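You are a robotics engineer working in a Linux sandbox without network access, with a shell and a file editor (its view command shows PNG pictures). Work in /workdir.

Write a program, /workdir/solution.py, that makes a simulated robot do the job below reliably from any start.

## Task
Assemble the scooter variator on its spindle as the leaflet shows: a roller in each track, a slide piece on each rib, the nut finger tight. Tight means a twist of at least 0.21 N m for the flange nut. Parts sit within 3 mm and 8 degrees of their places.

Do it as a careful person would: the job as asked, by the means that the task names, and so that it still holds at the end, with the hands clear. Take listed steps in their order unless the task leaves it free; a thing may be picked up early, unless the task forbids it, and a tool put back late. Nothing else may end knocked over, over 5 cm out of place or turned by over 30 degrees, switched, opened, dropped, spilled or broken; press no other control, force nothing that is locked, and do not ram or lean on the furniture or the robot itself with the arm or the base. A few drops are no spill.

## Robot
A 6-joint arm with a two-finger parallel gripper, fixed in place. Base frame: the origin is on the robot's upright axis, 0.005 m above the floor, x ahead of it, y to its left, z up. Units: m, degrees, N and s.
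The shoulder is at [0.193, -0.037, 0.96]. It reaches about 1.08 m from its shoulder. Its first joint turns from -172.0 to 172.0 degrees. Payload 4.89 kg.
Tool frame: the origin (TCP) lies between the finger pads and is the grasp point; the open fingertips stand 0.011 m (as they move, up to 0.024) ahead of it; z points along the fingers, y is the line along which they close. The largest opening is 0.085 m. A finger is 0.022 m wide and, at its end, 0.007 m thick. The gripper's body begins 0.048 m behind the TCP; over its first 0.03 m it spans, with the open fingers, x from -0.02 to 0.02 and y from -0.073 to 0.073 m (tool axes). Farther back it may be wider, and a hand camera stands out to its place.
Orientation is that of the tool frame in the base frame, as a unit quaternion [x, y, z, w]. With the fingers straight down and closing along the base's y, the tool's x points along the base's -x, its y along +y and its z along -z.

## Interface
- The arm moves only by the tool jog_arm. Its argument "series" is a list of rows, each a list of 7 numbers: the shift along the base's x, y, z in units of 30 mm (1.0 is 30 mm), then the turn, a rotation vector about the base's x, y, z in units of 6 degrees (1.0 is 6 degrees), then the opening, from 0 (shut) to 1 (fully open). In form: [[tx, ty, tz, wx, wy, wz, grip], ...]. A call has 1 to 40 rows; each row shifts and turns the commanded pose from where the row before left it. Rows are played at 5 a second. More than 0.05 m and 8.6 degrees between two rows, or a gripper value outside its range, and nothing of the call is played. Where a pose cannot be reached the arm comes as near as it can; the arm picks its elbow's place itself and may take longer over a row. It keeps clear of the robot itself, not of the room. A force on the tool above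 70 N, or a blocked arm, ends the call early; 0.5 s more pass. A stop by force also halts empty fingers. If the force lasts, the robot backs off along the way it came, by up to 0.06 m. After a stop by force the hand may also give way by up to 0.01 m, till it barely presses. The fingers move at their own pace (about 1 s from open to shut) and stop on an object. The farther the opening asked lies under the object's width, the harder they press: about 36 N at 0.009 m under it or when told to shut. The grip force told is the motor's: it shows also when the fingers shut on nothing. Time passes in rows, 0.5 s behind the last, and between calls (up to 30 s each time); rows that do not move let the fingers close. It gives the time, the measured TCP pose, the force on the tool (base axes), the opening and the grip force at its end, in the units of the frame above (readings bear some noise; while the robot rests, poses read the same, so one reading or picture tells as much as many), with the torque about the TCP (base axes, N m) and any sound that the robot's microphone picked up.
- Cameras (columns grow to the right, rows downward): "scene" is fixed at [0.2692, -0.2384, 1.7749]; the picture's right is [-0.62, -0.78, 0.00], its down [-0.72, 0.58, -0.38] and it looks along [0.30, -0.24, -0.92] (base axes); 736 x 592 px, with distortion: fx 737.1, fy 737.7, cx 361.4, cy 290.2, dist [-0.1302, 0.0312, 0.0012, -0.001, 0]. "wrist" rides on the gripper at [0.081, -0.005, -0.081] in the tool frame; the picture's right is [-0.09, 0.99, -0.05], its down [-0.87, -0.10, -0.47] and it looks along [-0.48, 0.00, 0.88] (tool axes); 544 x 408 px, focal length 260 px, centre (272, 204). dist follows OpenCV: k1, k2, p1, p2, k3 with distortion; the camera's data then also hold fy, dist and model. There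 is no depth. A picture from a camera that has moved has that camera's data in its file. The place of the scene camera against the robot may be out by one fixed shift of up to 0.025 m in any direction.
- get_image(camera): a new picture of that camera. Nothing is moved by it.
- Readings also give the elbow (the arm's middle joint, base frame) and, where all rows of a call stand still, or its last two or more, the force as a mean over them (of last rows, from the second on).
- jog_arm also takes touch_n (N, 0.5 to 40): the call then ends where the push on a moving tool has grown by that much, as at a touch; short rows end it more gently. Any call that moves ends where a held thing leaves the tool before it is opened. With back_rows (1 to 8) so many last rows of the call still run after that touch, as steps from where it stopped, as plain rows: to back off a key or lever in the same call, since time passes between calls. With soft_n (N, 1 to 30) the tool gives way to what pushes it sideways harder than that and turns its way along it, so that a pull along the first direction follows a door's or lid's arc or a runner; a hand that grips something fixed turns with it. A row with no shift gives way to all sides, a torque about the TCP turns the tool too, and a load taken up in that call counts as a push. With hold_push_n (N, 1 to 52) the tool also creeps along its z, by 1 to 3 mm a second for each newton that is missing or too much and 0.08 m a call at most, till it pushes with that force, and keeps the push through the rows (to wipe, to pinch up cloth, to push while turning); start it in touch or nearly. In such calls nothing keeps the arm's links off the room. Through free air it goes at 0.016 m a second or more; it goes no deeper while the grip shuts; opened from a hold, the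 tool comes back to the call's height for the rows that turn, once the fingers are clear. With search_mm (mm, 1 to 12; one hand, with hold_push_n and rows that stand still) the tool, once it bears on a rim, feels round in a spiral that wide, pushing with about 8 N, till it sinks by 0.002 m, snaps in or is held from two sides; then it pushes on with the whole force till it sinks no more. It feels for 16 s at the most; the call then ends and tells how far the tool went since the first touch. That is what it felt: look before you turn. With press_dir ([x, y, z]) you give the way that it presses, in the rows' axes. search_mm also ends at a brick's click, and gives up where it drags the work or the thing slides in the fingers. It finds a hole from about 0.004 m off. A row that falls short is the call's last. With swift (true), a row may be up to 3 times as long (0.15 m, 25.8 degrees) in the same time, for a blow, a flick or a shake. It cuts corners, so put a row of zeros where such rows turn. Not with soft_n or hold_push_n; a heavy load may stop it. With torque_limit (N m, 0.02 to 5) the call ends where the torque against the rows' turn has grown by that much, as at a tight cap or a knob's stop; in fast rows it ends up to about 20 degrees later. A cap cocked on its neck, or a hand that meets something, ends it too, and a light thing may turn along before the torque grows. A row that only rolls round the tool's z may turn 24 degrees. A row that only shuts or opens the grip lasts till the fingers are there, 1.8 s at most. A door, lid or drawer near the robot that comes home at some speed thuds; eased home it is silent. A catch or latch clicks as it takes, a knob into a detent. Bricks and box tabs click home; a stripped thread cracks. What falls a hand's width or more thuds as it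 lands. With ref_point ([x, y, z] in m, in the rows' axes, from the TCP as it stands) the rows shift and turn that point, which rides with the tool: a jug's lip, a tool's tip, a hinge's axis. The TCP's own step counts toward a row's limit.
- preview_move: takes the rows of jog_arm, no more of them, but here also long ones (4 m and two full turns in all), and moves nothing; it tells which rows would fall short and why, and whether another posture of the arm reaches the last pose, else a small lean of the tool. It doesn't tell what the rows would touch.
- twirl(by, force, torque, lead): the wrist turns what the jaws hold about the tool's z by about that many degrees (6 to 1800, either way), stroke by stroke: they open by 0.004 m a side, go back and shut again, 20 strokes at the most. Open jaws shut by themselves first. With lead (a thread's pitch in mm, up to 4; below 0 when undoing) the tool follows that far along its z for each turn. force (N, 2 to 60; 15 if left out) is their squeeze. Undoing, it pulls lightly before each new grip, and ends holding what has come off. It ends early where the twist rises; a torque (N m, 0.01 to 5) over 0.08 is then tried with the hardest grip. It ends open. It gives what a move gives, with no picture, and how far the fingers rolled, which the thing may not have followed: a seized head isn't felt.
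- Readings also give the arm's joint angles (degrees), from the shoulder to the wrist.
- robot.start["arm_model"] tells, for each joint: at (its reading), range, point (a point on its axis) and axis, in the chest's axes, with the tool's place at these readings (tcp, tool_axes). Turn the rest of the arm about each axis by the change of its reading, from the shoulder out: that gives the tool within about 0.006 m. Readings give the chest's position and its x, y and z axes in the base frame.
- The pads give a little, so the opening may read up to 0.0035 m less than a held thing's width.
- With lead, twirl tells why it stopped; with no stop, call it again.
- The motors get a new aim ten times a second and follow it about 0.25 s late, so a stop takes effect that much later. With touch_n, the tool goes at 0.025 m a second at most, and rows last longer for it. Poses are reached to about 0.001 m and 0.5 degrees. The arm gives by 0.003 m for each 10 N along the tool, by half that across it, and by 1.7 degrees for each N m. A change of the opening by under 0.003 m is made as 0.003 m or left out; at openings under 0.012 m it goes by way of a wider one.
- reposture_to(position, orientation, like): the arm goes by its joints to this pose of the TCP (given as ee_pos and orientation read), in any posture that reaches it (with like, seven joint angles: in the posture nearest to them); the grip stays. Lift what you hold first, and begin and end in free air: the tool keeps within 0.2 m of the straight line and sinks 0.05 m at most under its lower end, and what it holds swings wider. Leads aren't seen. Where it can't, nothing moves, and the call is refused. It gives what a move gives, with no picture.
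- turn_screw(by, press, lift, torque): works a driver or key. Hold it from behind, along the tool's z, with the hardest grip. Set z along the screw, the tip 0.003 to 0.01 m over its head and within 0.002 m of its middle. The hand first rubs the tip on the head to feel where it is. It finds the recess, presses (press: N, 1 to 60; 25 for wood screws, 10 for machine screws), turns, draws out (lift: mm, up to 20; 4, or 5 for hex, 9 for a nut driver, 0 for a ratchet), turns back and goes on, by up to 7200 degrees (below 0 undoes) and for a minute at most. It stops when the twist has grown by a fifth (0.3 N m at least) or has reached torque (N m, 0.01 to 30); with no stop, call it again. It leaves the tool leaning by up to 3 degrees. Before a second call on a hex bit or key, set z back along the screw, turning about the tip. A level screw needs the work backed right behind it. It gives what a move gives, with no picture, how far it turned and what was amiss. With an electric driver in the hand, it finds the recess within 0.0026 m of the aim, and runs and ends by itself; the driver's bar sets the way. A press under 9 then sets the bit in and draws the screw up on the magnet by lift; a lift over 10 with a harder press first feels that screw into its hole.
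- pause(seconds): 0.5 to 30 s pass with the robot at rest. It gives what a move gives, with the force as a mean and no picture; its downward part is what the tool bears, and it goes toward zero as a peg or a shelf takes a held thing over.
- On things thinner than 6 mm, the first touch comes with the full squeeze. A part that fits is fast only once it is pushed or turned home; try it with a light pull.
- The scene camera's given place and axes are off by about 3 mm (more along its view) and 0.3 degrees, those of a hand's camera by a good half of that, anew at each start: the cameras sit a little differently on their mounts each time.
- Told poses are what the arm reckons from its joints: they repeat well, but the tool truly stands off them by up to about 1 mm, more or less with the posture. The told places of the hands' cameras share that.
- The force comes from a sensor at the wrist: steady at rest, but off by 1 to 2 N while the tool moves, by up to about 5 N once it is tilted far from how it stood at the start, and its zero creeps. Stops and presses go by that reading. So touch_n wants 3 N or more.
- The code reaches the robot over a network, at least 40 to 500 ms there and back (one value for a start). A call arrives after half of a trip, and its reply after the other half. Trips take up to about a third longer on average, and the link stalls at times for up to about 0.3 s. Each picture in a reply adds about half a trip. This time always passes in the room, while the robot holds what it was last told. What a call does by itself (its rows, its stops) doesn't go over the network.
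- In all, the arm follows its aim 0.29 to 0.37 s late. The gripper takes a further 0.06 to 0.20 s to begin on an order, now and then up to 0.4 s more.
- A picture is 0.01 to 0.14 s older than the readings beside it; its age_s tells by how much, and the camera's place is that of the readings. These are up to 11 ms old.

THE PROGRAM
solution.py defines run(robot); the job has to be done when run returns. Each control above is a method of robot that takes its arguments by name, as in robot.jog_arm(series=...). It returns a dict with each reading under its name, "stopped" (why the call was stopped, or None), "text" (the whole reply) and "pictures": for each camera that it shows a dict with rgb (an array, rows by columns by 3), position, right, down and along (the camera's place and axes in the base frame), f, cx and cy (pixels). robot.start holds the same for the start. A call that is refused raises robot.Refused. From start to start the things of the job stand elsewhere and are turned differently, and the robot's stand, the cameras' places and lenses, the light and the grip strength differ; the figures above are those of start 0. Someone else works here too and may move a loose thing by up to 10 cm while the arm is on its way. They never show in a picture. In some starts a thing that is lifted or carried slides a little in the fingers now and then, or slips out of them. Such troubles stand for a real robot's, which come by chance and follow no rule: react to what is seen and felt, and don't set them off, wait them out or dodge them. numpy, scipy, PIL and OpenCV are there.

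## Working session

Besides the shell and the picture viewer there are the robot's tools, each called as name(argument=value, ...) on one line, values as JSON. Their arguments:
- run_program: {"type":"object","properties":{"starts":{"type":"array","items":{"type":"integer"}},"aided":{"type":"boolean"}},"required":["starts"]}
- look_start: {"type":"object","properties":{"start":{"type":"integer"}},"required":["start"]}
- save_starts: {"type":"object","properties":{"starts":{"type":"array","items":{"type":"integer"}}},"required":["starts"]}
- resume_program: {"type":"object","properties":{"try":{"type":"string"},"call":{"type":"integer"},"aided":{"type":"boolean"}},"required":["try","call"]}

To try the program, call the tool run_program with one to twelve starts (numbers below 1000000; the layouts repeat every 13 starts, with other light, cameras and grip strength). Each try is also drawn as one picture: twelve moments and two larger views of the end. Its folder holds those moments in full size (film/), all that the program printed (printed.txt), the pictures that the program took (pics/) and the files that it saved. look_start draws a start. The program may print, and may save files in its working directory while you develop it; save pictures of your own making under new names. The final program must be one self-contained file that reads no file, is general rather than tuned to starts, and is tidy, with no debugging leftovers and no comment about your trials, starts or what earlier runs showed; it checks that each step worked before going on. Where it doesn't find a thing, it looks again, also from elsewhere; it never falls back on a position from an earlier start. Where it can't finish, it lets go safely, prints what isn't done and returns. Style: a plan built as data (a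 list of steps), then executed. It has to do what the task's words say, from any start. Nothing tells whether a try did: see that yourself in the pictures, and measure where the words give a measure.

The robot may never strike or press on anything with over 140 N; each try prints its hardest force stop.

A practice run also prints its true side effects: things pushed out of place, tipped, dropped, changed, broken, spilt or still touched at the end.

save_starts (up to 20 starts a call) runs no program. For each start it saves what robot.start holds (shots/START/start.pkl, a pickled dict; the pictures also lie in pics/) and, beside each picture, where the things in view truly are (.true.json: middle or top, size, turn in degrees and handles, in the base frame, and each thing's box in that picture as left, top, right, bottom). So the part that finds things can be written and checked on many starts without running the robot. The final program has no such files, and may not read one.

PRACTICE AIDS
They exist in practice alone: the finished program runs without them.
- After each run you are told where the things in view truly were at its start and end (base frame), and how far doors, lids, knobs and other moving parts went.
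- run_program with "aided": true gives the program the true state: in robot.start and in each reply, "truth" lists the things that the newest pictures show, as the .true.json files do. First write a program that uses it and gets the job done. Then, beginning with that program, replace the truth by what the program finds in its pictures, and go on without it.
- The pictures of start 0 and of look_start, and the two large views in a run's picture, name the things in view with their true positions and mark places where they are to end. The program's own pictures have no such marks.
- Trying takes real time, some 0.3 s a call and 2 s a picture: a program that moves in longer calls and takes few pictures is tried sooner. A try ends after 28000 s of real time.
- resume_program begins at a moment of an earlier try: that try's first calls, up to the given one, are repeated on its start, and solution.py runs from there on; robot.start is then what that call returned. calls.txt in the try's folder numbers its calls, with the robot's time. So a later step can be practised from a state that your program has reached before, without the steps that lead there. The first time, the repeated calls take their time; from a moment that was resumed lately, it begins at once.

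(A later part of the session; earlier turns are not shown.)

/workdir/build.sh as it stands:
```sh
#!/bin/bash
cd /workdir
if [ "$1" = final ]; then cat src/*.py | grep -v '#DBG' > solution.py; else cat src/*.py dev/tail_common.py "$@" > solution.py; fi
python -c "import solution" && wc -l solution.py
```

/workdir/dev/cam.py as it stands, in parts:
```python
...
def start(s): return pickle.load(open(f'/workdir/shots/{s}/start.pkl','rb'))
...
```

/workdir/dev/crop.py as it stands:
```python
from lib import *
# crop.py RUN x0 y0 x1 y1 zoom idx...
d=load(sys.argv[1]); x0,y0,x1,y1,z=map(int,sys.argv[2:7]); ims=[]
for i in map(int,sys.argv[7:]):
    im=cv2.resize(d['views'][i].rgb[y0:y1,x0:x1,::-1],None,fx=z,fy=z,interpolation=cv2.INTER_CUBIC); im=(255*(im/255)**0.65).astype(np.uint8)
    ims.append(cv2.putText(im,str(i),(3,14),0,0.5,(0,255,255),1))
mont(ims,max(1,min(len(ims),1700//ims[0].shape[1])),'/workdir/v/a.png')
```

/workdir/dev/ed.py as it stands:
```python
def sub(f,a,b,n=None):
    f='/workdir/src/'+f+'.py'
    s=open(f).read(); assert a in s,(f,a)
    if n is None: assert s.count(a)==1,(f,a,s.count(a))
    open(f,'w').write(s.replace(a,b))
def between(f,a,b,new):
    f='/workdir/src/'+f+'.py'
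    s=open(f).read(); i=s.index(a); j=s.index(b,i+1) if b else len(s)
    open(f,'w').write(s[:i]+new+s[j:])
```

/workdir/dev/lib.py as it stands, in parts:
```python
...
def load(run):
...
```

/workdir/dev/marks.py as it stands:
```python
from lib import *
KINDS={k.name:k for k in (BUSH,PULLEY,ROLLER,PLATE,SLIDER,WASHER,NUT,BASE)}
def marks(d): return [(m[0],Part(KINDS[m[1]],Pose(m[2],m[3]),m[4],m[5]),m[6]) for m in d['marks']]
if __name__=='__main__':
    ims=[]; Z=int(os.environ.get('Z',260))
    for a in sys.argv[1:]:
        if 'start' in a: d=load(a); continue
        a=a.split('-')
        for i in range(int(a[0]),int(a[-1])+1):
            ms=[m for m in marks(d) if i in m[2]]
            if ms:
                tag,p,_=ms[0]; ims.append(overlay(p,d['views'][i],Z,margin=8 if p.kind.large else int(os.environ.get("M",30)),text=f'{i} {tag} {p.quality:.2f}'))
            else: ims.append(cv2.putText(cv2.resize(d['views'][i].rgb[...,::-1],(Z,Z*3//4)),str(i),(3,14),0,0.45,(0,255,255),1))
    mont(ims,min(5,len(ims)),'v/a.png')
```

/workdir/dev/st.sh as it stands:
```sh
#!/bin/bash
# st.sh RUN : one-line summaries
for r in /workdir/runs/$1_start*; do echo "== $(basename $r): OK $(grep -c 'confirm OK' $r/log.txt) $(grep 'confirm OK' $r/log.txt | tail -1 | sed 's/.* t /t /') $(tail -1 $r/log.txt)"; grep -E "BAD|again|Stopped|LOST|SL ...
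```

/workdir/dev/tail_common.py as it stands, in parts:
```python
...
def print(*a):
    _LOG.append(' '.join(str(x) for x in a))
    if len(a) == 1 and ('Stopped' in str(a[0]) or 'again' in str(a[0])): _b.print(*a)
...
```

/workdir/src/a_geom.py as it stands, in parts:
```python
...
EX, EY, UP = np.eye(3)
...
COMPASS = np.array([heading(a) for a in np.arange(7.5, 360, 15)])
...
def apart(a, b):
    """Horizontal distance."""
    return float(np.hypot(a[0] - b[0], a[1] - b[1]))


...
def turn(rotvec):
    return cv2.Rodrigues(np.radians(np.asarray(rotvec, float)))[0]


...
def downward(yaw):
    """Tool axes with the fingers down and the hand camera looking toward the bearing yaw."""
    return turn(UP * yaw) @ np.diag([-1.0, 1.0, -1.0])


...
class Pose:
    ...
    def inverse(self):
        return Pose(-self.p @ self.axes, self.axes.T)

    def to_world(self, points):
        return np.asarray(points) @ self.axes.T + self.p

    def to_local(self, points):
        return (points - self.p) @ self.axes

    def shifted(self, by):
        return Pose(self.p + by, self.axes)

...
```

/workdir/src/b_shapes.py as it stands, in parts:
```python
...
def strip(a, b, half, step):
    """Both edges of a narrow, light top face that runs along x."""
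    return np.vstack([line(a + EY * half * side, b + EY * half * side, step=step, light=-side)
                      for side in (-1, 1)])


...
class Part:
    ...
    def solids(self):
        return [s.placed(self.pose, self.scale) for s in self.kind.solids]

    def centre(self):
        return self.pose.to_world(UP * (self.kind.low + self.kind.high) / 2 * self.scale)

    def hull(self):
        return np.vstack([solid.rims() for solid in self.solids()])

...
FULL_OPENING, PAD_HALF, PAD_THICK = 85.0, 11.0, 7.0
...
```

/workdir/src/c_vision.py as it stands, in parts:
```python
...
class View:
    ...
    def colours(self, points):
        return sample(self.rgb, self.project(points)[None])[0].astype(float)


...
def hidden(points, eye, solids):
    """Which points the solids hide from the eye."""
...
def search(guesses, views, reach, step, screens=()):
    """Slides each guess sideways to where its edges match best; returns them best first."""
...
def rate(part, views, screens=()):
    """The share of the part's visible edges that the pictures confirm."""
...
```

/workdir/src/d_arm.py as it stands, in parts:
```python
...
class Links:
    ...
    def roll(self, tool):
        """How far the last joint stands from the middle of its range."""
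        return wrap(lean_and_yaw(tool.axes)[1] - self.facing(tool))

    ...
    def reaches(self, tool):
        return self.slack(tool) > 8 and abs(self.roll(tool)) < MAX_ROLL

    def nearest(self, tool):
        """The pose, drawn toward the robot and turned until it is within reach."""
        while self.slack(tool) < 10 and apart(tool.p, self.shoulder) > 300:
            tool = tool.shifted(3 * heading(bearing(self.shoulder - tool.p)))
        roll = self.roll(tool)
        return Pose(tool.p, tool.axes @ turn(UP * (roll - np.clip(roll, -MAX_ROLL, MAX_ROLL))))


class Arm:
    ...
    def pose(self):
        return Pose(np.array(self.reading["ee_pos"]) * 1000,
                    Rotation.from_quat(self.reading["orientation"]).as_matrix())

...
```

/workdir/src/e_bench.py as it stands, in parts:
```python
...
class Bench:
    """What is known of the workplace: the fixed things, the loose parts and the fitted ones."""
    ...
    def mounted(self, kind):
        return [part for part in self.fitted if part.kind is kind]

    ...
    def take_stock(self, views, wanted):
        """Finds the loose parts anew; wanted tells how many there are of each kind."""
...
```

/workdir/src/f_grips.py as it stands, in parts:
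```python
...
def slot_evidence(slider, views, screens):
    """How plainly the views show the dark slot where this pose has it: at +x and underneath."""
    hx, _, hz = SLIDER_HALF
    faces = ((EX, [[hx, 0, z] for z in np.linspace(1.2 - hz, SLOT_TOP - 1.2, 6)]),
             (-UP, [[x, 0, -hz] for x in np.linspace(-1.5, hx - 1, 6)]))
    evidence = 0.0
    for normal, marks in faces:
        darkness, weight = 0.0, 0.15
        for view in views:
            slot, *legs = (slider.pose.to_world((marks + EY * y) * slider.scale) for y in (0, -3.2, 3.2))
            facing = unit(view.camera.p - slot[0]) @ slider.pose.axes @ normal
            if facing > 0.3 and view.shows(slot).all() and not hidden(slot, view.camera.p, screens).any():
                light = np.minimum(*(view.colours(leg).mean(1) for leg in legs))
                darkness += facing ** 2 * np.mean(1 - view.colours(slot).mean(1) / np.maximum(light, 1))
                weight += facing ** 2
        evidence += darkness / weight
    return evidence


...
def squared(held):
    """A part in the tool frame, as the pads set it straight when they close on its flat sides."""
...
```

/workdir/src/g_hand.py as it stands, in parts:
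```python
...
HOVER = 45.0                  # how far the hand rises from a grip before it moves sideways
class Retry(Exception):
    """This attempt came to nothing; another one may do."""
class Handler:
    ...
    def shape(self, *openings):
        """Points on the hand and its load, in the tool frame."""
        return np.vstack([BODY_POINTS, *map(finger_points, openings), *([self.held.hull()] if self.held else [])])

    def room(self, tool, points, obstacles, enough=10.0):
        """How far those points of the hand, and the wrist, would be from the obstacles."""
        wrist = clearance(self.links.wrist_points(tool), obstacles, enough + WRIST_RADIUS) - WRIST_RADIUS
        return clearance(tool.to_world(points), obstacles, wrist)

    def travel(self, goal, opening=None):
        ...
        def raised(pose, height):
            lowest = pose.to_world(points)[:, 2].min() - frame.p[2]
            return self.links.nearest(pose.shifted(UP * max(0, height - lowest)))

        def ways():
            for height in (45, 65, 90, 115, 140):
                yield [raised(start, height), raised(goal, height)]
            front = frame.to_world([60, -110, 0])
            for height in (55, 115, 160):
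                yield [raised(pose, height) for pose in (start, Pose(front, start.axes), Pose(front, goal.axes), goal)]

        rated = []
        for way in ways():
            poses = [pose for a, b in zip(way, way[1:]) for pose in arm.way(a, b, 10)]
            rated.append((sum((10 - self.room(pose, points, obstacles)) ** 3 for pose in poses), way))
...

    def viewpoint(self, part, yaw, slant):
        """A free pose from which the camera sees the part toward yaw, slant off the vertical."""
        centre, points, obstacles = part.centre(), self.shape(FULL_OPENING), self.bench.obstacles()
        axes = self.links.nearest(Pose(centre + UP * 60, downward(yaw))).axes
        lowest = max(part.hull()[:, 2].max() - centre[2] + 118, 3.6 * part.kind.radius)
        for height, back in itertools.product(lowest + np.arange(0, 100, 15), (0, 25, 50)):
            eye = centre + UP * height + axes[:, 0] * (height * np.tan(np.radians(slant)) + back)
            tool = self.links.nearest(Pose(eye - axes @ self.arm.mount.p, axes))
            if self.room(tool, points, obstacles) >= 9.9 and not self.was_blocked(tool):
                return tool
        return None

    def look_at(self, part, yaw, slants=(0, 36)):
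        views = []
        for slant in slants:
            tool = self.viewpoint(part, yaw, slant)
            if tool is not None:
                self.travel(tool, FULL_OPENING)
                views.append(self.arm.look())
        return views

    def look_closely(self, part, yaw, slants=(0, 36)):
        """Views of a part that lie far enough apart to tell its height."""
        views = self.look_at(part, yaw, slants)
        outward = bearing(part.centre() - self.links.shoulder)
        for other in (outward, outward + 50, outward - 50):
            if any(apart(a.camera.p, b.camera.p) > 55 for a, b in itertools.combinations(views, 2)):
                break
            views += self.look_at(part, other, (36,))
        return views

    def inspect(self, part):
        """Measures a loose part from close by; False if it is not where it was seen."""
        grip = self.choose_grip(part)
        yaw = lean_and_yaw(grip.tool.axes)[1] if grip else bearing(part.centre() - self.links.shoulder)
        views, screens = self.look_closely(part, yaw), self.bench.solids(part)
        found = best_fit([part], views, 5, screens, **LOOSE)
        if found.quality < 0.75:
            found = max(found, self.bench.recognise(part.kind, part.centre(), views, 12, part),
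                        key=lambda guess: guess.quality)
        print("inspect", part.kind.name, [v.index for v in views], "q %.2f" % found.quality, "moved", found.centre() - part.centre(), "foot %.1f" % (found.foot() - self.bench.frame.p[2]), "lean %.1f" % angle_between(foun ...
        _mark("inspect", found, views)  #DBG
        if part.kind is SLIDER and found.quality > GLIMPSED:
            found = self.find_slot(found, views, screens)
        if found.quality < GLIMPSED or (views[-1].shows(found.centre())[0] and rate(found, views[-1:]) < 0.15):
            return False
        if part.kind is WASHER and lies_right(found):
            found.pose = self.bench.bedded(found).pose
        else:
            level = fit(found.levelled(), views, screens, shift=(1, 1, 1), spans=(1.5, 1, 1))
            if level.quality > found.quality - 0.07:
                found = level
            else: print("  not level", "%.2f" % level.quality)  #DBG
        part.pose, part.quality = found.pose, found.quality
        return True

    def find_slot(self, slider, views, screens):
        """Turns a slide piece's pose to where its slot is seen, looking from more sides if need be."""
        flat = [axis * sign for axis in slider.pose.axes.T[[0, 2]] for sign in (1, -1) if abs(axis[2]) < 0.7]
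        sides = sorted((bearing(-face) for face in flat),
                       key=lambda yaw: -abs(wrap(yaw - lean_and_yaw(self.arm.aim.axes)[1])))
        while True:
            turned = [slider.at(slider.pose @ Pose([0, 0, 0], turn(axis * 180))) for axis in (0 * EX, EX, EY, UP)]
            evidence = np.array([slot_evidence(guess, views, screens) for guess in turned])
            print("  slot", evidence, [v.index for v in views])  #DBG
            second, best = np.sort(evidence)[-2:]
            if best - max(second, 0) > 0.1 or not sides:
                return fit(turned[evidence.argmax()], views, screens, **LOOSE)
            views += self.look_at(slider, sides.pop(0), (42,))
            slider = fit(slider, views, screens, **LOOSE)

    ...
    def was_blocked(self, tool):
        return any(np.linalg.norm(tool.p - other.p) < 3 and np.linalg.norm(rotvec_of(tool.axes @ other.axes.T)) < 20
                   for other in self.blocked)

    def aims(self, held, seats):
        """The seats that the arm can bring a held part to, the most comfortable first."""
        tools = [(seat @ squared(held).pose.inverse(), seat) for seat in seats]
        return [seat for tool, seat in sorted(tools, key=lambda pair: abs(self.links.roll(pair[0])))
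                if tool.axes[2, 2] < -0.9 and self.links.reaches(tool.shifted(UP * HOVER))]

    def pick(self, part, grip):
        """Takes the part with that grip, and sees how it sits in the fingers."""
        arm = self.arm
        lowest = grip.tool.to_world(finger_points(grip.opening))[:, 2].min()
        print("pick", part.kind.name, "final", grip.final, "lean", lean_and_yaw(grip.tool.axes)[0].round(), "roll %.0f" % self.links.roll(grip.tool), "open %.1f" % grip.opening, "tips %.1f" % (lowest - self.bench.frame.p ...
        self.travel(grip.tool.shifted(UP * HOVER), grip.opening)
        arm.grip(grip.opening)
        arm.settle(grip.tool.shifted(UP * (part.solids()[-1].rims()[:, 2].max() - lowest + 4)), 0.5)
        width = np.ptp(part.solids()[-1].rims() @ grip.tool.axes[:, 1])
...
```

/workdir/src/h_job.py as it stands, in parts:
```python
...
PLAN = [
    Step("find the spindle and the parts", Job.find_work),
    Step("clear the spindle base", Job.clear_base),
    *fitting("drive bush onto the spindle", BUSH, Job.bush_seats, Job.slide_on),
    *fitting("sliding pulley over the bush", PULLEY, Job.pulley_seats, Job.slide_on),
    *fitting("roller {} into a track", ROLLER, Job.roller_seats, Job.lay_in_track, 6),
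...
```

```bash
cd /workdir && M=70 Z=300 python dev/marks.py 017_start19 63 64 017_start20 56 57 017_start22 60 61 28 29; grep -A22 -m1 "slide piece 2 onto" <(tac runs/017_start21/log.txt) | tac | cut -c1-150; grep -A3 "28, 29" runs/017_start22/log.txt | cut -c1-150
```

```text
  in hand 89 [-0.27  0.    0.61] [-0.   -2.31 -0.37] q 0.56 0.68 px 0.5 open 9.6 
      plate [ 0.69 -1.67] -3.5 q 0.69
     pulley [-0.12  0.  ] -3.0 q 0.52
  notch off [1.62 0.62]
  bears, left 8.69 [-1.   -0.04  8.69] stopped in row 4: the force on
  in hand 90 [-0.18  0.    0.02] [-0.    1.91 -0.  ] q 0.59 0.72 px 0.4 open 9.3 
  bears, left 8.79 [-1.55  0.27  8.79] stopped in row 3: the force on
  in hand 91 [-0.15 -0.   -0.01] [-0.    1.94  0.03] q 0.59 0.72 px 0.4 open 9.3 
  bears, left 8.89 [-1.53 -0.51  8.89] stopped in row 3: the force on
  in hand 92 [-0.16 -0.   -0.  ] [-0.    1.96  0.03] q 0.59 0.73 px 0.4 open 9.3 
  bears, left 8.79 [-2.76  0.14  8.79] stopped in row 3: the force on
  in hand 93 [-0.15  0.   -0.05] [-0.    1.89 -0.02] q 0.59 0.73 px 0.4 open 9.3 
  bears, left 8.89 [-1.81  0.71  8.89] stopped in row 3: the force on
  in hand 94 [-0.14  0.   -0.04] [-0.    1.95  0.04] q 0.59 0.74 px 0.4 open 9.3 
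  bears, left 8.59 [-2.28 -0.11  8.59] stopped in row 3: the force on
  in hand 95 [-0.16  0.   -0.01] [-0.    2.   -0.08] q 0.59 0.74 px 0.4 open 9.3 
  bears, left 8.69 [-3.93 -0.36  8.69] stopped in row 3: the force on
  in hand 96 [-0.17  0.   -0.  ] [-0.    1.91 -0.03] q 0.60 0.73 px 0.4 open 9.3 
  bears, left 8.79 [-2.36  1.03  8.79] stopped in row 3: the force on
  in hand 97 [-0.15 -0.   -0.01] [0.   2.   0.15] q 0.60 0.72 px 0.4 open 9.3 
  bears, left 8.59 [-2.33 -0.81  8.59] stopped in row 3: the force on
  in hand 98 [-0.15  0.   -0.04] [-0.    1.92 -0.05] q 0.59 0.73 px 0.4 open 9.3 
slide piece 2 onto a rib: the part did not go into its seat; trying again
inspect roller [28, 29] q 0.87 moved [0.47 0.09 0.23] foot 0.1 lean 3.2 tilt 93
pick roller final True lean [-0. -0.  0.] roll -65 open 20.7 tips 11.4
  width 0.0 for 12.7, left -0.2
roller 2 into a track: the fingers did not close on the part as planned; trying again
```

View /workdir/v/a.png

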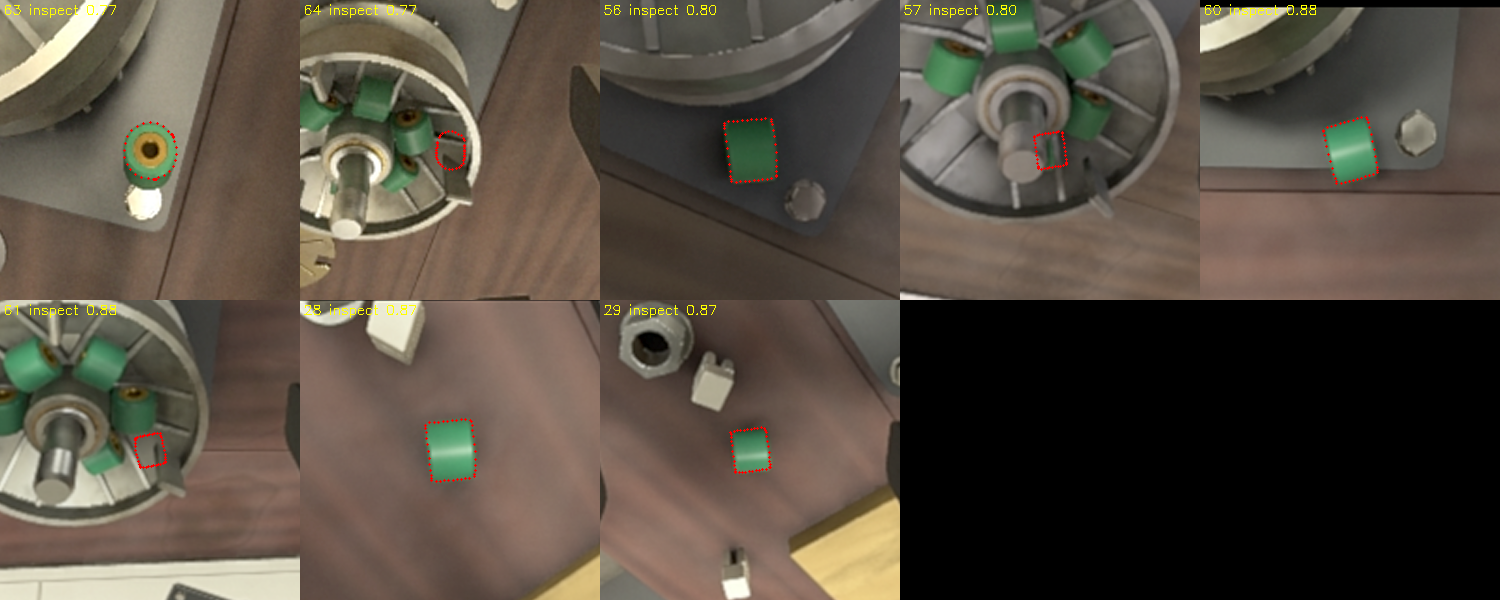

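```bash
cd /workdir && grep -nE "inspect slide|slot|pick slide|  left .* view (8|9|1[0-9])[0-9] |confirm OK  piece|set down|notch|true up" runs/017_start21/log.txt | cut -c1-170 | tail -32; cd dev && python crop.py 017_start21 190 150 350 300 3 88 89 90 94 97 98
```

```text
107:  confirm OK  piece [83, 84] q 0.79 [ 1.34  0.8  -0.  ] lean 0.8 r 35.0 z 75.6 t 610.8
108:inspect slide piece [85, 86] q 0.86 moved [ 0.27  0.08 -0.07] foot -0.1 lean 1.5 tilt 1
109:  slot [ 0. -0. -0.  0.] [85, 86]
110:  slot [ 0. -0. -0.  0.] [85, 86]
111:  slot [ 0.01 -0.05 -0.    0.  ] [85, 86, 87]
112:pick slide piece final True lean [ 0. -0.  0.] roll 100 open 17.5 tips 10.0
113:  left -0.2 width 9.6 view 88 q 0.51 before [ 0.26 -0.06 25.35] after [ 0.57 -0.   25.35] dyaw 0.1
117:  notch off [1.62 0.62]
137:  set down [-105.    45.     7.9] left 1.0 lean [0. 0. 0.] drop 0.3
141:inspect slide piece [105, 106] q 0.94 moved [ 0.01  0.36 -0.13] foot 0.3 lean 2.4 tilt 2
142:  slot [ 0.   -0.01 -0.04 -0.04] [105, 106]
143:  slot [ 0.   -0.01 -0.04 -0.05] [105, 106]
144:  slot [ 0.   -0.   -0.05 -0.02] [105, 106, 107]
145:pick slide piece final True lean [0. 0. 0.] roll 61 open 17.5 tips 10.2
146:  left -0.6 width 9.3 view 108 q 0.59 before [ 0.12  0.12 25.46] after [ 0.41  0.   25.46] dyaw -0.1
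150:  notch off [ 0.16 -0.05]
154:  confirm OK  piece [110, 111] q 0.80 [-0.16 -0.53  0.32] lean 2.3 r 36.2 z 76.0 t 796.7
155:inspect slide piece [112, 113, 114, 115] q 0.79 moved [-0.24  0.03 -0.17] foot 0.1 lean 1.4 tilt 1
156:  slot [0.   0.   0.09 0.64] [112, 113, 114, 115]
157:pick slide piece final False lean [10.  2.  0.] roll 35 open 17.5 tips 2.9
158:  left 0.2 width 9.3 view 116 q 0.37 before [ 0.1  -0.33 21.19] after [-0.66 -0.   21.32] dyaw -0.2
159:  set down [195.  120.    7.9] left 0.7 lean [10.  2.  0.] drop 0.0
160:inspect slide piece [117, 118, 119, 120] q 0.79 moved [-0.2  -0.68  0.48] foot 0.3 lean 1.2 tilt 1
161:  slot [0.67 0.08 0.   0.  ] [117, 118, 119, 120]
162:pick slide piece final True lean [ 0. -0.  0.] roll 26 open 17.5 tips 9.9
163:  left -0.0 width 9.3 view 121 q 0.40 before [ 0.23 -0.38 25.85] after [ 0.18  0.   25.85] dyaw 0.3
167:  notch off [1.48 0.13]
172:  confirm OK  piece [123, 124] q 0.79 [-0.04 -0.1  -0.89] lean 2.4 r 36.2 z 74.7 t 878.9
176:  left 0.4 width 24.0 view 127 q 0.58 before [ 0.12  0.26 21.27] after [-0.    0.11 21.27] dyaw 2.1
187:  left -0.2 width 18.0 view 135 q 0.81 before [ 0.06  0.24 21.81] after [-0.23  0.09 21.86] dyaw -0.1
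188:  set down [195.   120.     6.22] left 0.3 lean [10. -3.  0.] drop -0.4
191:  left 0.3 width 18.0 view 140 q 0.83 before [ 0.22  0.01 22.46] after [-0.07  0.16 22.46] dyaw 0.1
```

View /workdir/v/a.png

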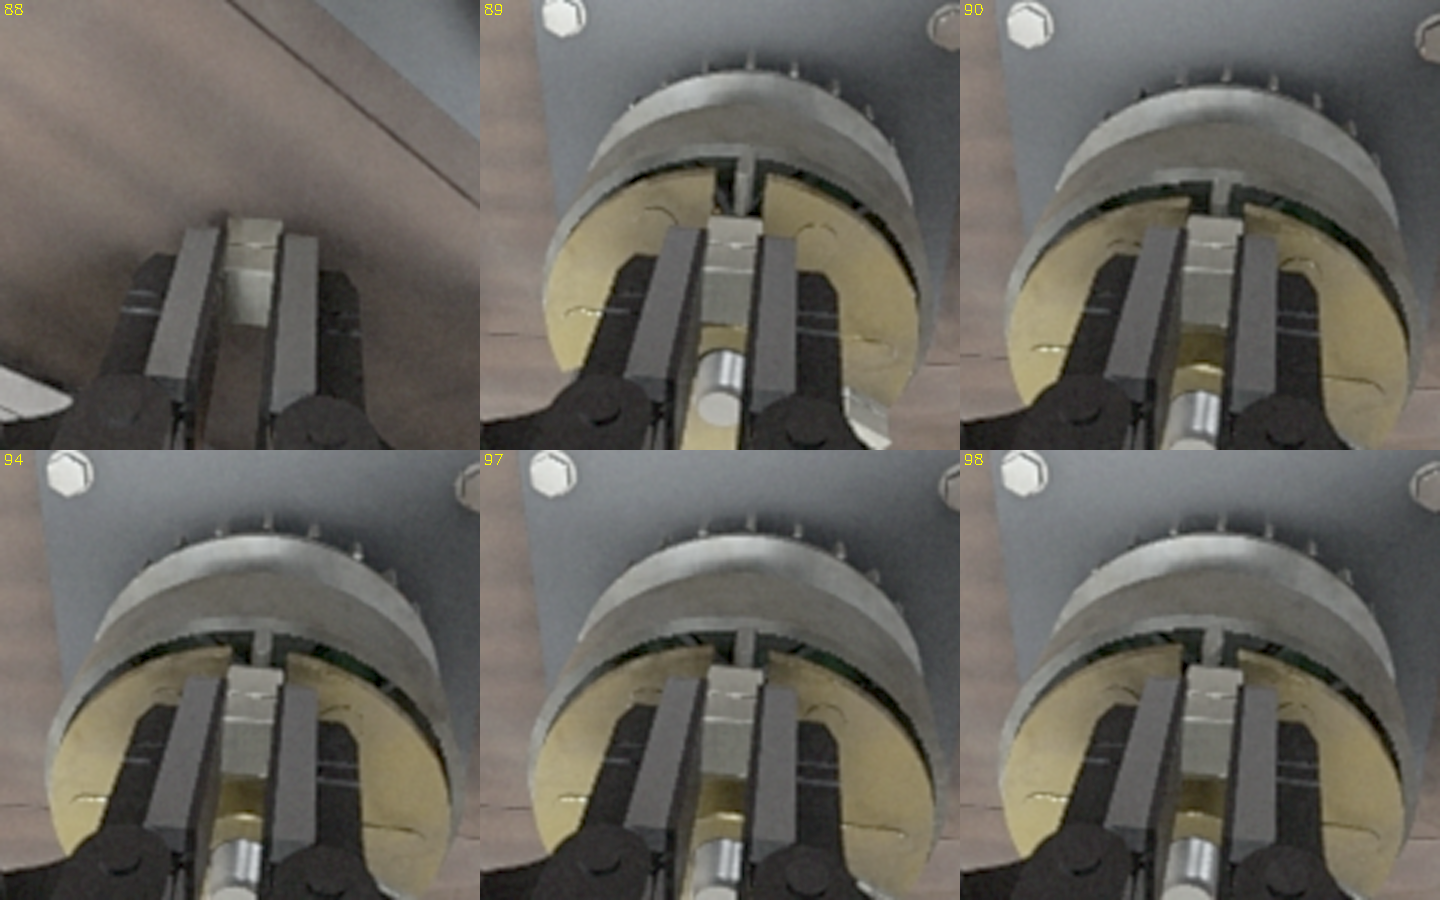

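```bash
cd /workdir/dev && cat > t_drops.py <<'E'
from marks import *
import re
W=Counter(s.arguments[0] for s in PLAN if s.arguments)
for run in sys.argv[1:]:
    d=load(run); fr=Pose(d['base'].pose.p,turn(UP*d['base'].pose.yaw)); V=d['views']; ms=marks(d)
    for l in open(f'/workdir/runs/{run}/log.txt'):
        if not l.startswith('LOST'): continue
        t=float(re.search(r'(\S+) \[',l).group(1)); last=[m for m in ms if m[0]=='pick' and V[m[2][0]].clock<t][-1]
        i=next(v.index for v in V if v.clock>t); k=last[1].kind
        b=Bench(d['base'],V[:10]); b.take_stock(V[:10],Counter({k:W[k]})); before=[p.centre() for p in b.loose]
        b.fitted=[m[1] for m in ms if m[0]=='confirm' and m[2][0]<i and m[1].quality>.55]
        b.take_stock(V[i:i+6],Counter({k:W[k]-len(b.mounted(k))}))
        new=[(fr.to_local(p.centre()).round(),round(p.pose.tilt)) for p in b.loose if min(apart(p.centre(),q) for q in before)>2]
        print(run,k.name,'from',fr.to_local(last[1].centre()).round(),'lost at',l[l.index('['):].strip(),'now',new)
E
(python t_drops.py 012_start1 013_start11 017_start14 > /tmp/a.txt & python t_drops.py 017_start17 017_start19 017_start23 > /tmp/b.txt; wait; cat /tmp/a.txt /tmp/b.txt | grep -v ^stock)
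```

```text
012_start1 roller from [290.  60.   7.] lost at [290.08  60.35  77.21] now [(array([291.,  61.,   9.]), 91)]
013_start11 roller from [ 316. -140.    8.] lost at [118.   -74.12 123.73] now [(array([195., -91.,  18.]), 1)]
017_start14 roller from [ -3. -82.   8.] lost at [ -2.12 -90.66  79.35] now [(array([  1., -81.,   7.]), 94)]
017_start17 roller from [273. 116.   8.] lost at [272.13 106.64  80.09] now []
017_start19 roller from [   4. -151.    8.] lost at [-21.42 -45.35 124.85] now [(array([-40., -51.,  14.]), 4)]
017_start23 sliding pulley from [-139. -112.   19.] lost at [-97.29 -78.62 157.29] now [(array([-140., -108.,   19.]), 0)]
017_start23 roller from [  14. -103.    9.] lost at [ 20.39 -40.61 124.79] now []
```

```bash
cd /workdir/dev && python - <<'E'
from ed import *
sub('f_grips','''    """How plainly the views show the dark slot where this pose has it: at +x and underneath."""''',
'''    """How plainly the views show the dark slot where this pose has it: at +x and underneath.

    A face that is seen without it counts against the pose.
    """''')
sub('f_grips','np.mean(1 - view.colours(slot)','np.mean(0.93 - view.colours(slot)')
sub('g_hand','best - max(second, 0) > 0.1 or','best - max(second, 0) > 0.06 or')
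sub('g_hand','''        def ways():
            for height in (45, 65, 90, 115, 140):
                yield [raised(start, height), raised(goal, height)]
''','''        def ways():
            heights = (45, 65, 90, 115, 140)
            # A load is kept low and turned before it comes over the variator, off which it would bounce.
            beside = next((p for p in np.linspace(start.p, goal.p, 30) if apart(p, frame.p) < 115), goal.p)
            beside = Pose([*beside[:2], start.p[2]], goal.axes)
            for height in heights if self.held else ():
                yield [raised(start, 45), raised(beside, 45), raised(beside, height), raised(goal, height)]
            for height in heights:
                yield [raised(start, height), raised(goal, height)]
''')
between('g_hand','    def viewpoint','    def look_at','''    def viewpoint(self, part, yaw, slant):
        """A free pose from which the camera sees the part toward yaw, slant off the vertical, or None."""
        centre, points, obstacles = part.centre(), self.shape(FULL_OPENING), self.bench.obstacles()
        axes = self.links.nearest(Pose(centre + UP * 60, downward(yaw))).axes
        top = part.hull()[:, 2].max() - centre[2]
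        crown = centre + UP * top + COMPASS * part.kind.radius
        for height, back in itertools.product(max(top + 118, 3.6 * part.kind.radius) + np.arange(0, 100, 15), (0, 25, 50)):
            eye = centre + UP * height + axes[:, 0] * (height * np.tan(np.radians(slant)) + back)
            tool = self.links.nearest(Pose(eye - axes @ self.arm.mount.p, axes))
            if (self.room(tool, points, obstacles) >= 9.9 and not self.was_blocked(tool)
                    and hidden(crown, tool.to_world(self.arm.mount.p), self.bench.solids(part)).mean() < 0.45):
                return tool
        return None

''')
sub('g_hand','''        for other in (outward, outward + 50, outward - 50):''','''        for other in outward + np.array([0, 50, -50, 90, -90, 130, -130]):''')
sub('g_hand','''            views += self.look_at(part, other, (36,))
        return views''','''            views += self.look_at(part, other, (36,))
        if not views:
            raise Retry(f"the {part.kind.name} cannot be seen from anywhere")
        return views''')
sub('g_hand','''rate(found, views[-1:]) < 0.15''','''rate(found, views[-1:], screens) < 0.15''')
between('g_hand','    def aims','    def pick','''    def aims(self, held, seats):
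        """The seats that the arm can bring a held part to, the nearest and most comfortable first."""
        tools = [(seat @ squared(held).pose.inverse(), seat) for seat in seats]
        tools.sort(key=lambda pair: apart(pair[1].p, self.arm.aim.p) + 0.2 * abs(self.links.roll(pair[0])))
        return [seat for tool, seat in tools
                if tool.axes[2, 2] < -0.9 and self.links.reaches(tool.shifted(UP * HOVER))]

''')
E
cd .. && ./build.sh && grep -h "^  slot" runs/01[3-7]*/log.txt | sed 's/\].*//; s/.*\[//' | python -c "
import sys,numpy as np
v=np.array([sorted(map(float,l.split()))[-2:] for l in sys.stdin]); print(v[np.argsort(v[:,1])].T)"
```

```text
1952 solution.py
[[-0.   -0.01  0.    0.    0.    0.   -0.01 -0.01 -0.01 -0.01 -0.    0.
   0.    0.   -0.    0.   -0.01  0.   -0.   -0.   -0.01 -0.    0.   -0.01
   0.    0.    0.    0.09  0.1   0.05  0.07  0.1   0.07  0.07  0.11  0.02
   0.07  0.14  0.08  0.06  0.05  0.1   0.09  0.12  0.06  0.08  0.08  0.05
   0.09  0.14  0.07  0.08  0.05]
 [ 0.    0.    0.    0.   -0.   -0.    0.    0.    0.    0.    0.    0.
   0.    0.    0.    0.    0.    0.    0.    0.    0.    0.   -0.    0.
   0.01  0.01  0.03  0.43  0.46  0.48  0.49  0.5   0.52  0.53  0.54  0.55
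   0.55  0.55  0.56  0.57  0.58  0.58  0.58  0.58  0.61  0.61  0.62  0.62
   0.64  0.64  0.65  0.67  0.68]]
```

run_program(starts=[19,20,22,23,13,16,18,24])

```text
start 19: the program ran to its end; ended at 967 s after 483 calls; force stops 0; side effects: none; picture: runs/018_start19/film.png
truly, at the start (base frame, m): steel drive bush middle [0.716, 0.271, 0.764], turned -63.0 degrees; sliding pulley middle [0.753, 0.411, 0.766], turned 13.0 degrees; green roller middle [0.686, -0.066, 0.755], turned 65.0 degrees; green roller middle [0.748, 0.211, 0.755], turned 94.0 degrees; green roller middle [0.989, -0.016, 0.755], turned -35.0 degrees; green roller middle [0.673, 0.125, 0.755], turned -59.0 degrees; green roller middle [0.665, 0.011, 0.755], turned 129.0 degrees; green roller middle [0.703, 0.241, 0.755], turned -120.0 degrees; gold ramp plate middle [0.907, 0.385, 0.754], turned -102.0 degrees; white slide piece middle [0.659, 0.214, 0.755], turned -134.0 degrees; white slide piece middle [0.823, -0.061, 0.755], turned -144.0 degrees; white slide piece middle [0.938, 0.19, 0.755], turned -126.0 degrees; black thrust washer middle [0.85, 0.026, 0.76], turned -76.0 degrees; flange nut middle [0.865, 0.311, 0.753], turned 120.0 degrees
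truly, at the end (base frame, m): sliding pulley middle [0.852, 0.229, 0.805], turned 23.0 degrees; gold ramp plate middle [0.853, 0.228, 0.826], turned -97.0 degrees; white slide piece middle [0.816, 0.233, 0.824], turned 173.0 degrees; white slide piece middle [0.867, 0.195, 0.824], turned -67.0 degrees; white slide piece middle [0.875, 0.258, 0.824], turned 53.0 degrees; black thrust washer middle [0.854, 0.228, 0.834], turned -62.0 degrees; flange nut middle [0.853, 0.228, 0.842], turned -134.0 degrees; scooter variator leaflet middle [1.119, 0.228, 0.87], turned -91.0 degrees
roller 5 into a track: the part slipped out of the fingers; trying again

start 20: the program ran to its end; ended at 820 s after 404 calls; force stops 0; side effects: none; picture: runs/018_start20/film.png
truly, at the start (base frame, m): steel drive bush middle [0.684, 0.228, 0.751], turned -46.0 degrees; sliding pulley middle [0.73, 0.341, 0.754], turned 169.0 degrees; green roller middle [0.62, 0.099, 0.742], turned -2.0 degrees; green roller middle [0.818, 0.015, 0.752], turned -10.0 degrees; green roller middle [0.656, -0.16, 0.742], turned -165.0 degrees; green roller middle [0.835, 0.293, 0.742], turned 34.0 degrees; green roller middle [0.92, 0.194, 0.742], turned 1.0 degrees; green roller middle [0.865, 0.215, 0.748], turned 18.0 degrees; gold ramp plate middle [0.84, 0.358, 0.741], turned -30.0 degrees; white slide piece middle [0.656, 0.259, 0.742], turned 134.0 degrees; white slide piece middle [0.663, -0.104, 0.742], turned -94.0 degrees; white slide piece middle [0.656, 0.146, 0.742], turned -94.0 degrees; black thrust washer middle [0.778, 0.046, 0.748], turned -113.0 degrees; flange nut middle [0.692, 0.186, 0.74], turned -144.0 degrees
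truly, at the end (base frame, m): sliding pulley middle [0.813, 0.191, 0.793], turned 140.0 degrees; gold ramp plate middle [0.812, 0.191, 0.814], turned -100.0 degrees; white slide piece middle [0.776, 0.198, 0.811], turned 170.0 degrees; white slide piece middle [0.836, 0.22, 0.811], turned 50.0 degrees; white slide piece middle [0.826, 0.156, 0.811], turned -70.0 degrees; black thrust washer middle [0.812, 0.191, 0.822], turned -97.0 degrees; flange nut middle [0.813, 0.191, 0.83], turned -39.0 degrees; scooter variator leaflet middle [1.065, 0.114, 0.857], turned -95.0 degrees

start 22: the program ran to its end; ended at 1085 s after 529 calls; force stops 0; side effects: none; picture: runs/018_start22/film.png
truly, at the start (base frame, m): steel drive bush middle [0.54, -0.32, 0.767], turned 90.0 degrees; sliding pulley middle [0.542, -0.225, 0.769], turned 127.0 degrees; green roller middle [0.67, -0.376, 0.763], turned -167.0 degrees; green roller middle [0.648, -0.207, 0.76], turned 48.0 degrees; green roller middle [0.533, -0.554, 0.767], turned -126.0 degrees; green roller middle [0.494, -0.452, 0.757], turned 57.0 degrees; green roller middle [0.715, -0.42, 0.758], turned 136.0 degrees; green roller middle [0.414, -0.436, 0.758], turned 2.0 degrees; gold ramp plate middle [0.687, -0.221, 0.757], turned -91.0 degrees; white slide piece middle [0.448, -0.5, 0.758], turned 62.0 degrees; white slide piece middle [0.501, -0.421, 0.758], turned 28.0 degrees; white slide piece middle [0.482, -0.358, 0.758], turned 75.0 degrees; black thrust washer middle [0.571, -0.613, 0.763], turned -73.0 degrees; flange nut middle [0.495, -0.399, 0.756], turned -112.0 degrees
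truly, at the end (base frame, m): sliding pulley middle [0.611, -0.409, 0.808], turned 149.0 degrees; gold ramp plate middle [0.611, -0.408, 0.83], turned -91.0 degrees; white slide piece middle [0.629, -0.442, 0.828], turned -61.0 degrees; white slide piece middle [0.476, -0.452, 0.758], turned 29.0 degrees; white slide piece middle [0.573, -0.408, 0.828], turned 179.0 degrees; black thrust washer middle [0.571, -0.613, 0.763], turned -73.0 degrees; flange nut middle [0.495, -0.399, 0.756], turned -112.0 degrees; scooter variator leaflet middle [0.863, -0.443, 0.879], turned -90.0 degrees
slide piece 2 onto a rib: the part slipped out of the fingers; trying again
Stopped: no slide piece could be found and taken

start 23: the program ran to its end; ended at 1402 s after 831 calls; force stops 0; side effects: none; picture: runs/018_start23/film.png
truly, at the start (base frame, m): steel drive bush middle [0.771, 0.212, 0.758], turned 152.0 degrees; sliding pulley middle [0.664, 0.215, 0.76], turned -13.0 degrees; green roller middle [0.903, 0.204, 0.749], turned -160.0 degrees; green roller middle [0.695, -0.17, 0.749], turned 114.0 degrees; green roller middle [0.791, -0.081, 0.759], turned -30.0 degrees; green roller middle [0.923, 0.167, 0.749], turned -144.0 degrees; green roller middle [0.756, 0.124, 0.755], turned 96.0 degrees; green roller middle [0.718, 0.123, 0.749], turned -152.0 degrees; gold ramp plate middle [0.821, 0.28, 0.748], turned -76.0 degrees; white slide piece middle [0.805, 0.249, 0.752], turned 86.0 degrees; white slide piece middle [0.937, -0.181, 0.75], turned 135.0 degrees; white slide piece middle [0.631, 0.114, 0.75], turned -145.0 degrees; black thrust washer middle [0.862, -0.028, 0.755], turned -111.0 degrees; flange nut middle [0.916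, 0.099, 0.748], turned 25.0 degrees
truly, at the end (base frame, m): sliding pulley middle [0.808, 0.11, 0.798], turned -85.0 degrees; gold ramp plate middle [0.808, 0.11, 0.818], turned -85.0 degrees; white slide piece middle [0.823, 0.142, 0.816], turned 65.0 degrees; white slide piece middle [0.828, 0.08, 0.816], turned -54.0 degrees; white slide piece middle [0.773, 0.107, 0.816], turned -175.0 degrees; black thrust washer middle [0.808, 0.11, 0.826], turned -39.0 degrees; flange nut middle [0.807, 0.11, 0.834], turned -94.0 degrees; scooter variator leaflet middle [1.071, 0.149, 0.879], turned -71.0 degrees
slide piece 1 onto a rib: the part slipped out of the fingers; trying again
slide piece 1 onto a rib: the part did not go into its seat; trying again
slide piece 1 onto a rib: the part did not go into its seat; trying again
slide piece 3 onto a rib: the part did not go into its seat; trying again

start 13: the program ran to its end; ended at 1096 s after 538 calls; force stops 0; side effects: none; picture: runs/018_start13/film.png
truly, at the start (base frame, m): steel drive bush middle [0.586, -0.378, 0.752], turned -45.0 degrees; sliding pulley middle [0.801, -0.302, 0.754], turned -142.0 degrees; green roller middle [0.571, -0.734, 0.743], turned 92.0 degrees; green roller middle [0.575, -0.434, 0.743], turned 91.0 degrees; green roller middle [0.639, -0.581, 0.743], turned -100.0 degrees; green roller middle [0.735, -0.324, 0.743], turned 19.0 degrees; green roller middle [0.464, -0.704, 0.743], turned 125.0 degrees; green roller middle [0.693, -0.295, 0.743], turned -176.0 degrees; gold ramp plate middle [0.845, -0.398, 0.742], turned -64.0 degrees; white slide piece middle [0.737, -0.534, 0.743], turned 177.0 degrees; white slide piece middle [0.662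, -0.313, 0.743], turned 65.0 degrees; white slide piece middle [0.648, -0.28, 0.743], turned -17.0 degrees; black thrust washer middle [0.513, -0.529, 0.748], turned -158.0 degrees; flange nut middle [0.519, -0.37, 0.741], turned -50.0 degrees
truly, at the end (base frame, m): sliding pulley middle [0.692, -0.442, 0.793], turned -140.0 degrees; gold ramp plate middle [0.692, -0.442, 0.814], turned -21.0 degrees; white slide piece middle [0.68, -0.477, 0.811], turned -111.0 degrees; white slide piece middle [0.669, -0.414, 0.811], turned 129.0 degrees; white slide piece middle [0.728, -0.436, 0.811], turned 9.0 degrees; black thrust washer middle [0.693, -0.441, 0.822], turned -54.0 degrees; flange nut middle [0.693, -0.441, 0.829], turned -64.0 degrees; scooter variator leaflet middle [0.844, -0.647, 0.875], turned -142.0 degrees
roller 6 into a track: the part slipped out of the fingers; trying again
roller 6 into a track: the fingers did not close on the part as planned; trying again
slide piece 3 onto a rib: the part slipped out of the fingers; trying again

start 16: the program ran to its end; ended at 907 s after 451 calls; force stops 0; side effects: none; picture: runs/018_start16/film.png
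truly, at the start (base frame, m): steel drive bush middle [0.696, 0.168, 0.761], turned -45.0 degrees; sliding pulley middle [0.629, 0.222, 0.764], turned 151.0 degrees; green roller middle [0.719, -0.013, 0.762], turned 49.0 degrees; green roller middle [0.62, -0.136, 0.752], turned -49.0 degrees; green roller middle [0.703, -0.156, 0.752], turned -19.0 degrees; green roller middle [0.872, -0.157, 0.752], turned 28.0 degrees; green roller middle [0.874, 0.196, 0.752], turned -44.0 degrees; green roller middle [0.686, 0.068, 0.752], turned 174.0 degrees; gold ramp plate middle [0.855, 0.305, 0.751], turned 137.0 degrees; white slide piece middle [0.658, 0.134, 0.752], turned -35.0 degrees; white slide piece middle [0.78, 0.254, 0.752], turned 41.0 degrees; white slide piece middle [0.917, 0.156, 0.752], turned 104.0 degrees; black thrust washer middle [0.714, -0.101, 0.757], turned -86.0 degrees; flange nut middle [0.612, 0.083, 0.75], turned -162.0 degrees
truly, at the end (base frame, m): sliding pulley middle [0.781, 0.135, 0.803], turned 138.0 degrees; gold ramp plate middle [0.782, 0.135, 0.825], turned 137.0 degrees; white slide piece middle [0.744, 0.143, 0.822], turned 170.0 degrees; white slide piece middle [0.793, 0.099, 0.822], turned -72.0 degrees; white slide piece middle [0.807, 0.163, 0.822], turned 48.0 degrees; black thrust washer middle [0.782, 0.135, 0.833], turned -114.0 degrees; flange nut middle [0.782, 0.135, 0.841], turned 13.0 degrees; scooter variator leaflet middle [1.055, 0.072, 0.878], turned -105.0 degrees

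start 18: the program ran to its end; ended at 980 s after 505 calls; force stops 0; side effects: none; picture: runs/018_start18/film.png
truly, at the start (base frame, m): steel drive bush middle [0.72, 0.281, 0.751], turned -45.0 degrees; sliding pulley middle [0.784, 0.385, 0.753], turned -64.0 degrees; green roller middle [0.848, 0.114, 0.742], turned 0.0 degrees; green roller middle [0.804, 0.148, 0.742], turned 11.0 degrees; green roller middle [0.945, -0.092, 0.742], turned 176.0 degrees; green roller middle [0.942, 0.216, 0.747], turned 133.0 degrees; green roller middle [0.976, -0.026, 0.742], turned 4.0 degrees; green roller middle [0.825, 0.027, 0.752], turned 23.0 degrees; gold ramp plate middle [0.959, 0.374, 0.741], turned -95.0 degrees; white slide piece middle [0.794, 0.196, 0.742], turned 25.0 degrees; white slide piece middle [0.716, 0.192, 0.742], turned -86.0 degrees; white slide piece middle [0.811, 0.07, 0.752], turned 38.0 degrees; black thrust washer middle [0.875, 0.041, 0.747], turned -117.0 degrees; flange nut middle [0.855, 0.3, 0.74], turned 28.0 degrees
truly, at the end (base frame, m): sliding pulley middle [0.888, 0.202, 0.792], turned -97.0 degrees; green roller middle [0.871, 0.215, 0.792], turned -37.0 degrees; gold ramp plate middle [0.888, 0.202, 0.813], turned -97.0 degrees; white slide piece middle [0.903, 0.169, 0.81], turned -67.0 degrees; white slide piece middle [0.852, 0.207, 0.81], turned 174.0 degrees; white slide piece middle [0.91, 0.232, 0.81], turned 54.0 degrees; black thrust washer middle [0.887, 0.202, 0.821], turned -101.0 degrees; flange nut middle [0.888, 0.202, 0.828], turned -160.0 degrees; scooter variator leaflet middle [1.153, 0.121, 0.862], turned -87.0 degrees

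start 24: the program ran to its end; ended at 863 s after 465 calls; force stops 0; side effects: none; picture: runs/018_start24/film.png
truly, at the start (base frame, m): steel drive bush middle [0.749, 0.264, 0.76], turned -64.0 degrees; sliding pulley middle [0.825, 0.216, 0.762], turned -106.0 degrees; green roller middle [0.934, -0.104, 0.751], turned -168.0 degrees; green roller middle [0.887, 0.018, 0.756], turned -122.0 degrees; green roller middle [0.907, 0.126, 0.756], turned -110.0 degrees; green roller middle [0.658, -0.206, 0.751], turned 179.0 degrees; green roller middle [0.914, -0.175, 0.751], turned 4.0 degrees; green roller middle [0.723, 0.031, 0.751], turned 107.0 degrees; gold ramp plate middle [0.986, 0.217, 0.75], turned -103.0 degrees; white slide piece middle [0.692, -0.197, 0.751], turned 6.0 degrees; white slide piece middle [0.755, 0.13, 0.751], turned 129.0 degrees; white slide piece middle [0.846, -0.051, 0.761], turned -142.0 degrees; black thrust washer middle [0.778, -0.129, 0.756], turned -120.0 degrees; flange nut middle [0.739, 0.09, 0.749], turned 112.0 degrees
truly, at the end (base frame, m): sliding pulley middle [0.862, 0.072, 0.8], turned -102.0 degrees; gold ramp plate middle [0.863, 0.072, 0.821], turned -102.0 degrees; white slide piece middle [0.887, 0.099, 0.819], turned 49.0 degrees; white slide piece middle [0.826, 0.08, 0.819], turned 168.0 degrees; white slide piece middle [0.873, 0.038, 0.819], turned -72.0 degrees; black thrust washer middle [0.864, 0.072, 0.829], turned -105.0 degrees; flange nut middle [0.863, 0.072, 0.837], turned -179.0 degrees; scooter variator leaflet middle [1.088, -0.1, 0.88], turned -95.0 degrees
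```

```bash
cd /workdir && sed -i 's/|STOP|NOTE|set down|search|/|STOP.*(force|block)|heard|set down|/; s/|proof//' dev/st.sh && N=16 W=130 dev/st.sh 018
```

```text
== 018_start13: OK 14 t 1092.1 real 806 s, cpu 88 s
LOST stopped in row 27: the held thing left the tool; the commanded pose is now the measured one 422.2 [-21.35  38.45 112.86]
roller 6 into a track: the part slipped out of the fingers; trying again
  set down [-30.   105.     7.49] left 1.0 lean [ 15. -13.   0.] drop 0.2
roller 6 into a track: the fingers did not close on the part as planned; trying again
LOST stopped in row 11: the held thing left the tool; the commanded pose is now the measured one 753.3 [ 19.42 100.22  98.26]
slide piece 3 onto a rib: the part slipped out of the fingers; trying again
  set down [  0.   105.     8.04] left 0.4 lean [ 32. -36.   0.] drop 3.3
== 018_start16: OK 14 t 903.8 real 689 s, cpu 45 s
== 018_start18: OK 14 t 976.8 real 775 s, cpu 49 s
  set down [ -45.   -105.      7.49] left 0.7 lean [0. 0. 0.] drop -0.0
   STOP stopped in row 3: it sank and bears again, or is held from two sides; the commanded pose is now the measured o 172.8
  search [ 0.19 -0.25  2.1 ] stopped in row 3: it sank and bears again, or is held from two sides; the commanded pose is now the m
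  set down [ -60.   -135.      6.59] left 0.3 lean [  4. -20.   0.] drop -0.3
== 018_start19: OK 14 t 963.3 real 748 s, cpu 54 s
LOST stopped in row 5: the held thing left the tool; the commanded pose is now the measured one 333.9 [252.25 -96.38  79.93]
roller 5 into a track: the part slipped out of the fingers; trying again
  set down [-135.    -90.      6.64] left 0.6 lean [  3. -10.   0.] drop 0.0
== 018_start20: OK 14 t 816.8 real 636 s, cpu 47 s
   STOP stopped in row 3: it sank and bears again, or is held from two sides; the commanded pose is now the measured o 140.8
  search [-0.65 -0.09  0.66] stopped in row 3: it sank and bears again, or is held from two sides; the commanded pose is now the m
== 018_start22: OK 11 t 677.7 real 708 s, cpu 62 s
   STOP stopped in row 3: it sank and bears again, or is held from two sides; the commanded pose is now the measured o 144.3
  search [-0.56 -0.42  1.14] stopped in row 3: it sank and bears again, or is held from two sides; the commanded pose is now the m
tight way [225435, 225435, 244024, 244024, 244024, 25304, 2755, 2755]
tight way [9342, 5819, 837, 402, 402, 3679, 1409, 435, 402, 402, 44391, 402, 402]
LOST stopped in row 19: the held thing left the tool; the commanded pose is now the measured one 605.5 [  78.06 -112.69   78.93]
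slide piece 2 onto a rib: the part slipped out of the fingers; trying again
  set down [  45.   -135.      4.93] left 0.1 lean [-31. -16.   0.] drop 2.3
  set down [  45.   -135.      8.22] left 0.1 lean [-31. -16.   0.] drop 4.1
  set down [  45.   -135.      8.22] left 0.4 lean [42. 23.  0.] drop 4.9
  set down [  45.   -135.      4.93] left 0.1 lean [-30. -18.   0.] drop 2.3
  set down [  45.   -135.      8.22] left 0.3 lean [41. 25.  0.] drop 4.0
  set down [  45.   -135.      4.93] left 0.5 lean [-31. -17.   0.] drop 3.0
  set down [  45.   -135.      8.22] left 0.3 lean [42. 23.  0.] drop 4.1
Stopped: no slide piece could be found and taken
== 018_start23: OK 14 t 1398.7 real 1272 s, cpu 80 s
  set down [  15.   -105.      7.29] left 1.0 lean [0. 0. 0.] drop 0.3
   STOP stopped in row 3: it sank and bears again, or is held from two sides; the commanded pose is now the measured o 163.6
  search [0.26 0.96 1.36] stopped in row 3: it sank and bears again, or is held from two sides; the commanded pose is now the meas
  set down [-105.    -15.      7.84] left 1.2 lean [0. 0. 0.] drop 0.5
LOST stopped in row 7: the held thing left the tool; the commanded pose is now the measured one 578.5 [-56.77   7.34 113.92]
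slide piece 1 onto a rib: the part slipped out of the fingers; trying again
slide piece 1 onto a rib: the part did not go into its seat; trying again
  set down [-105.     15.      7.84] left 1.1 lean [-0.  0.  0.] drop 0.3
slide piece 1 onto a rib: the part did not go into its seat; trying again
  set down [-105.     30.      7.84] left 1.3 lean [-0.  0.  0.] drop 0.6
slide piece 3 onto a rib: the part did not go into its seat; trying again
  set down [   0.   -105.      7.84] left 1.0 lean [-0.  0.  0.] drop 0.3
== 018_start24: OK 14 t 859.5 real 621 s, cpu 47 s
  set down [-105.     30.      7.42] left 1.1 lean [7. 7. 0.] drop 0.4
  set down [-120.   -105.      6.53] left 0.4 lean [  0. -10.   0.] drop -0.4
```

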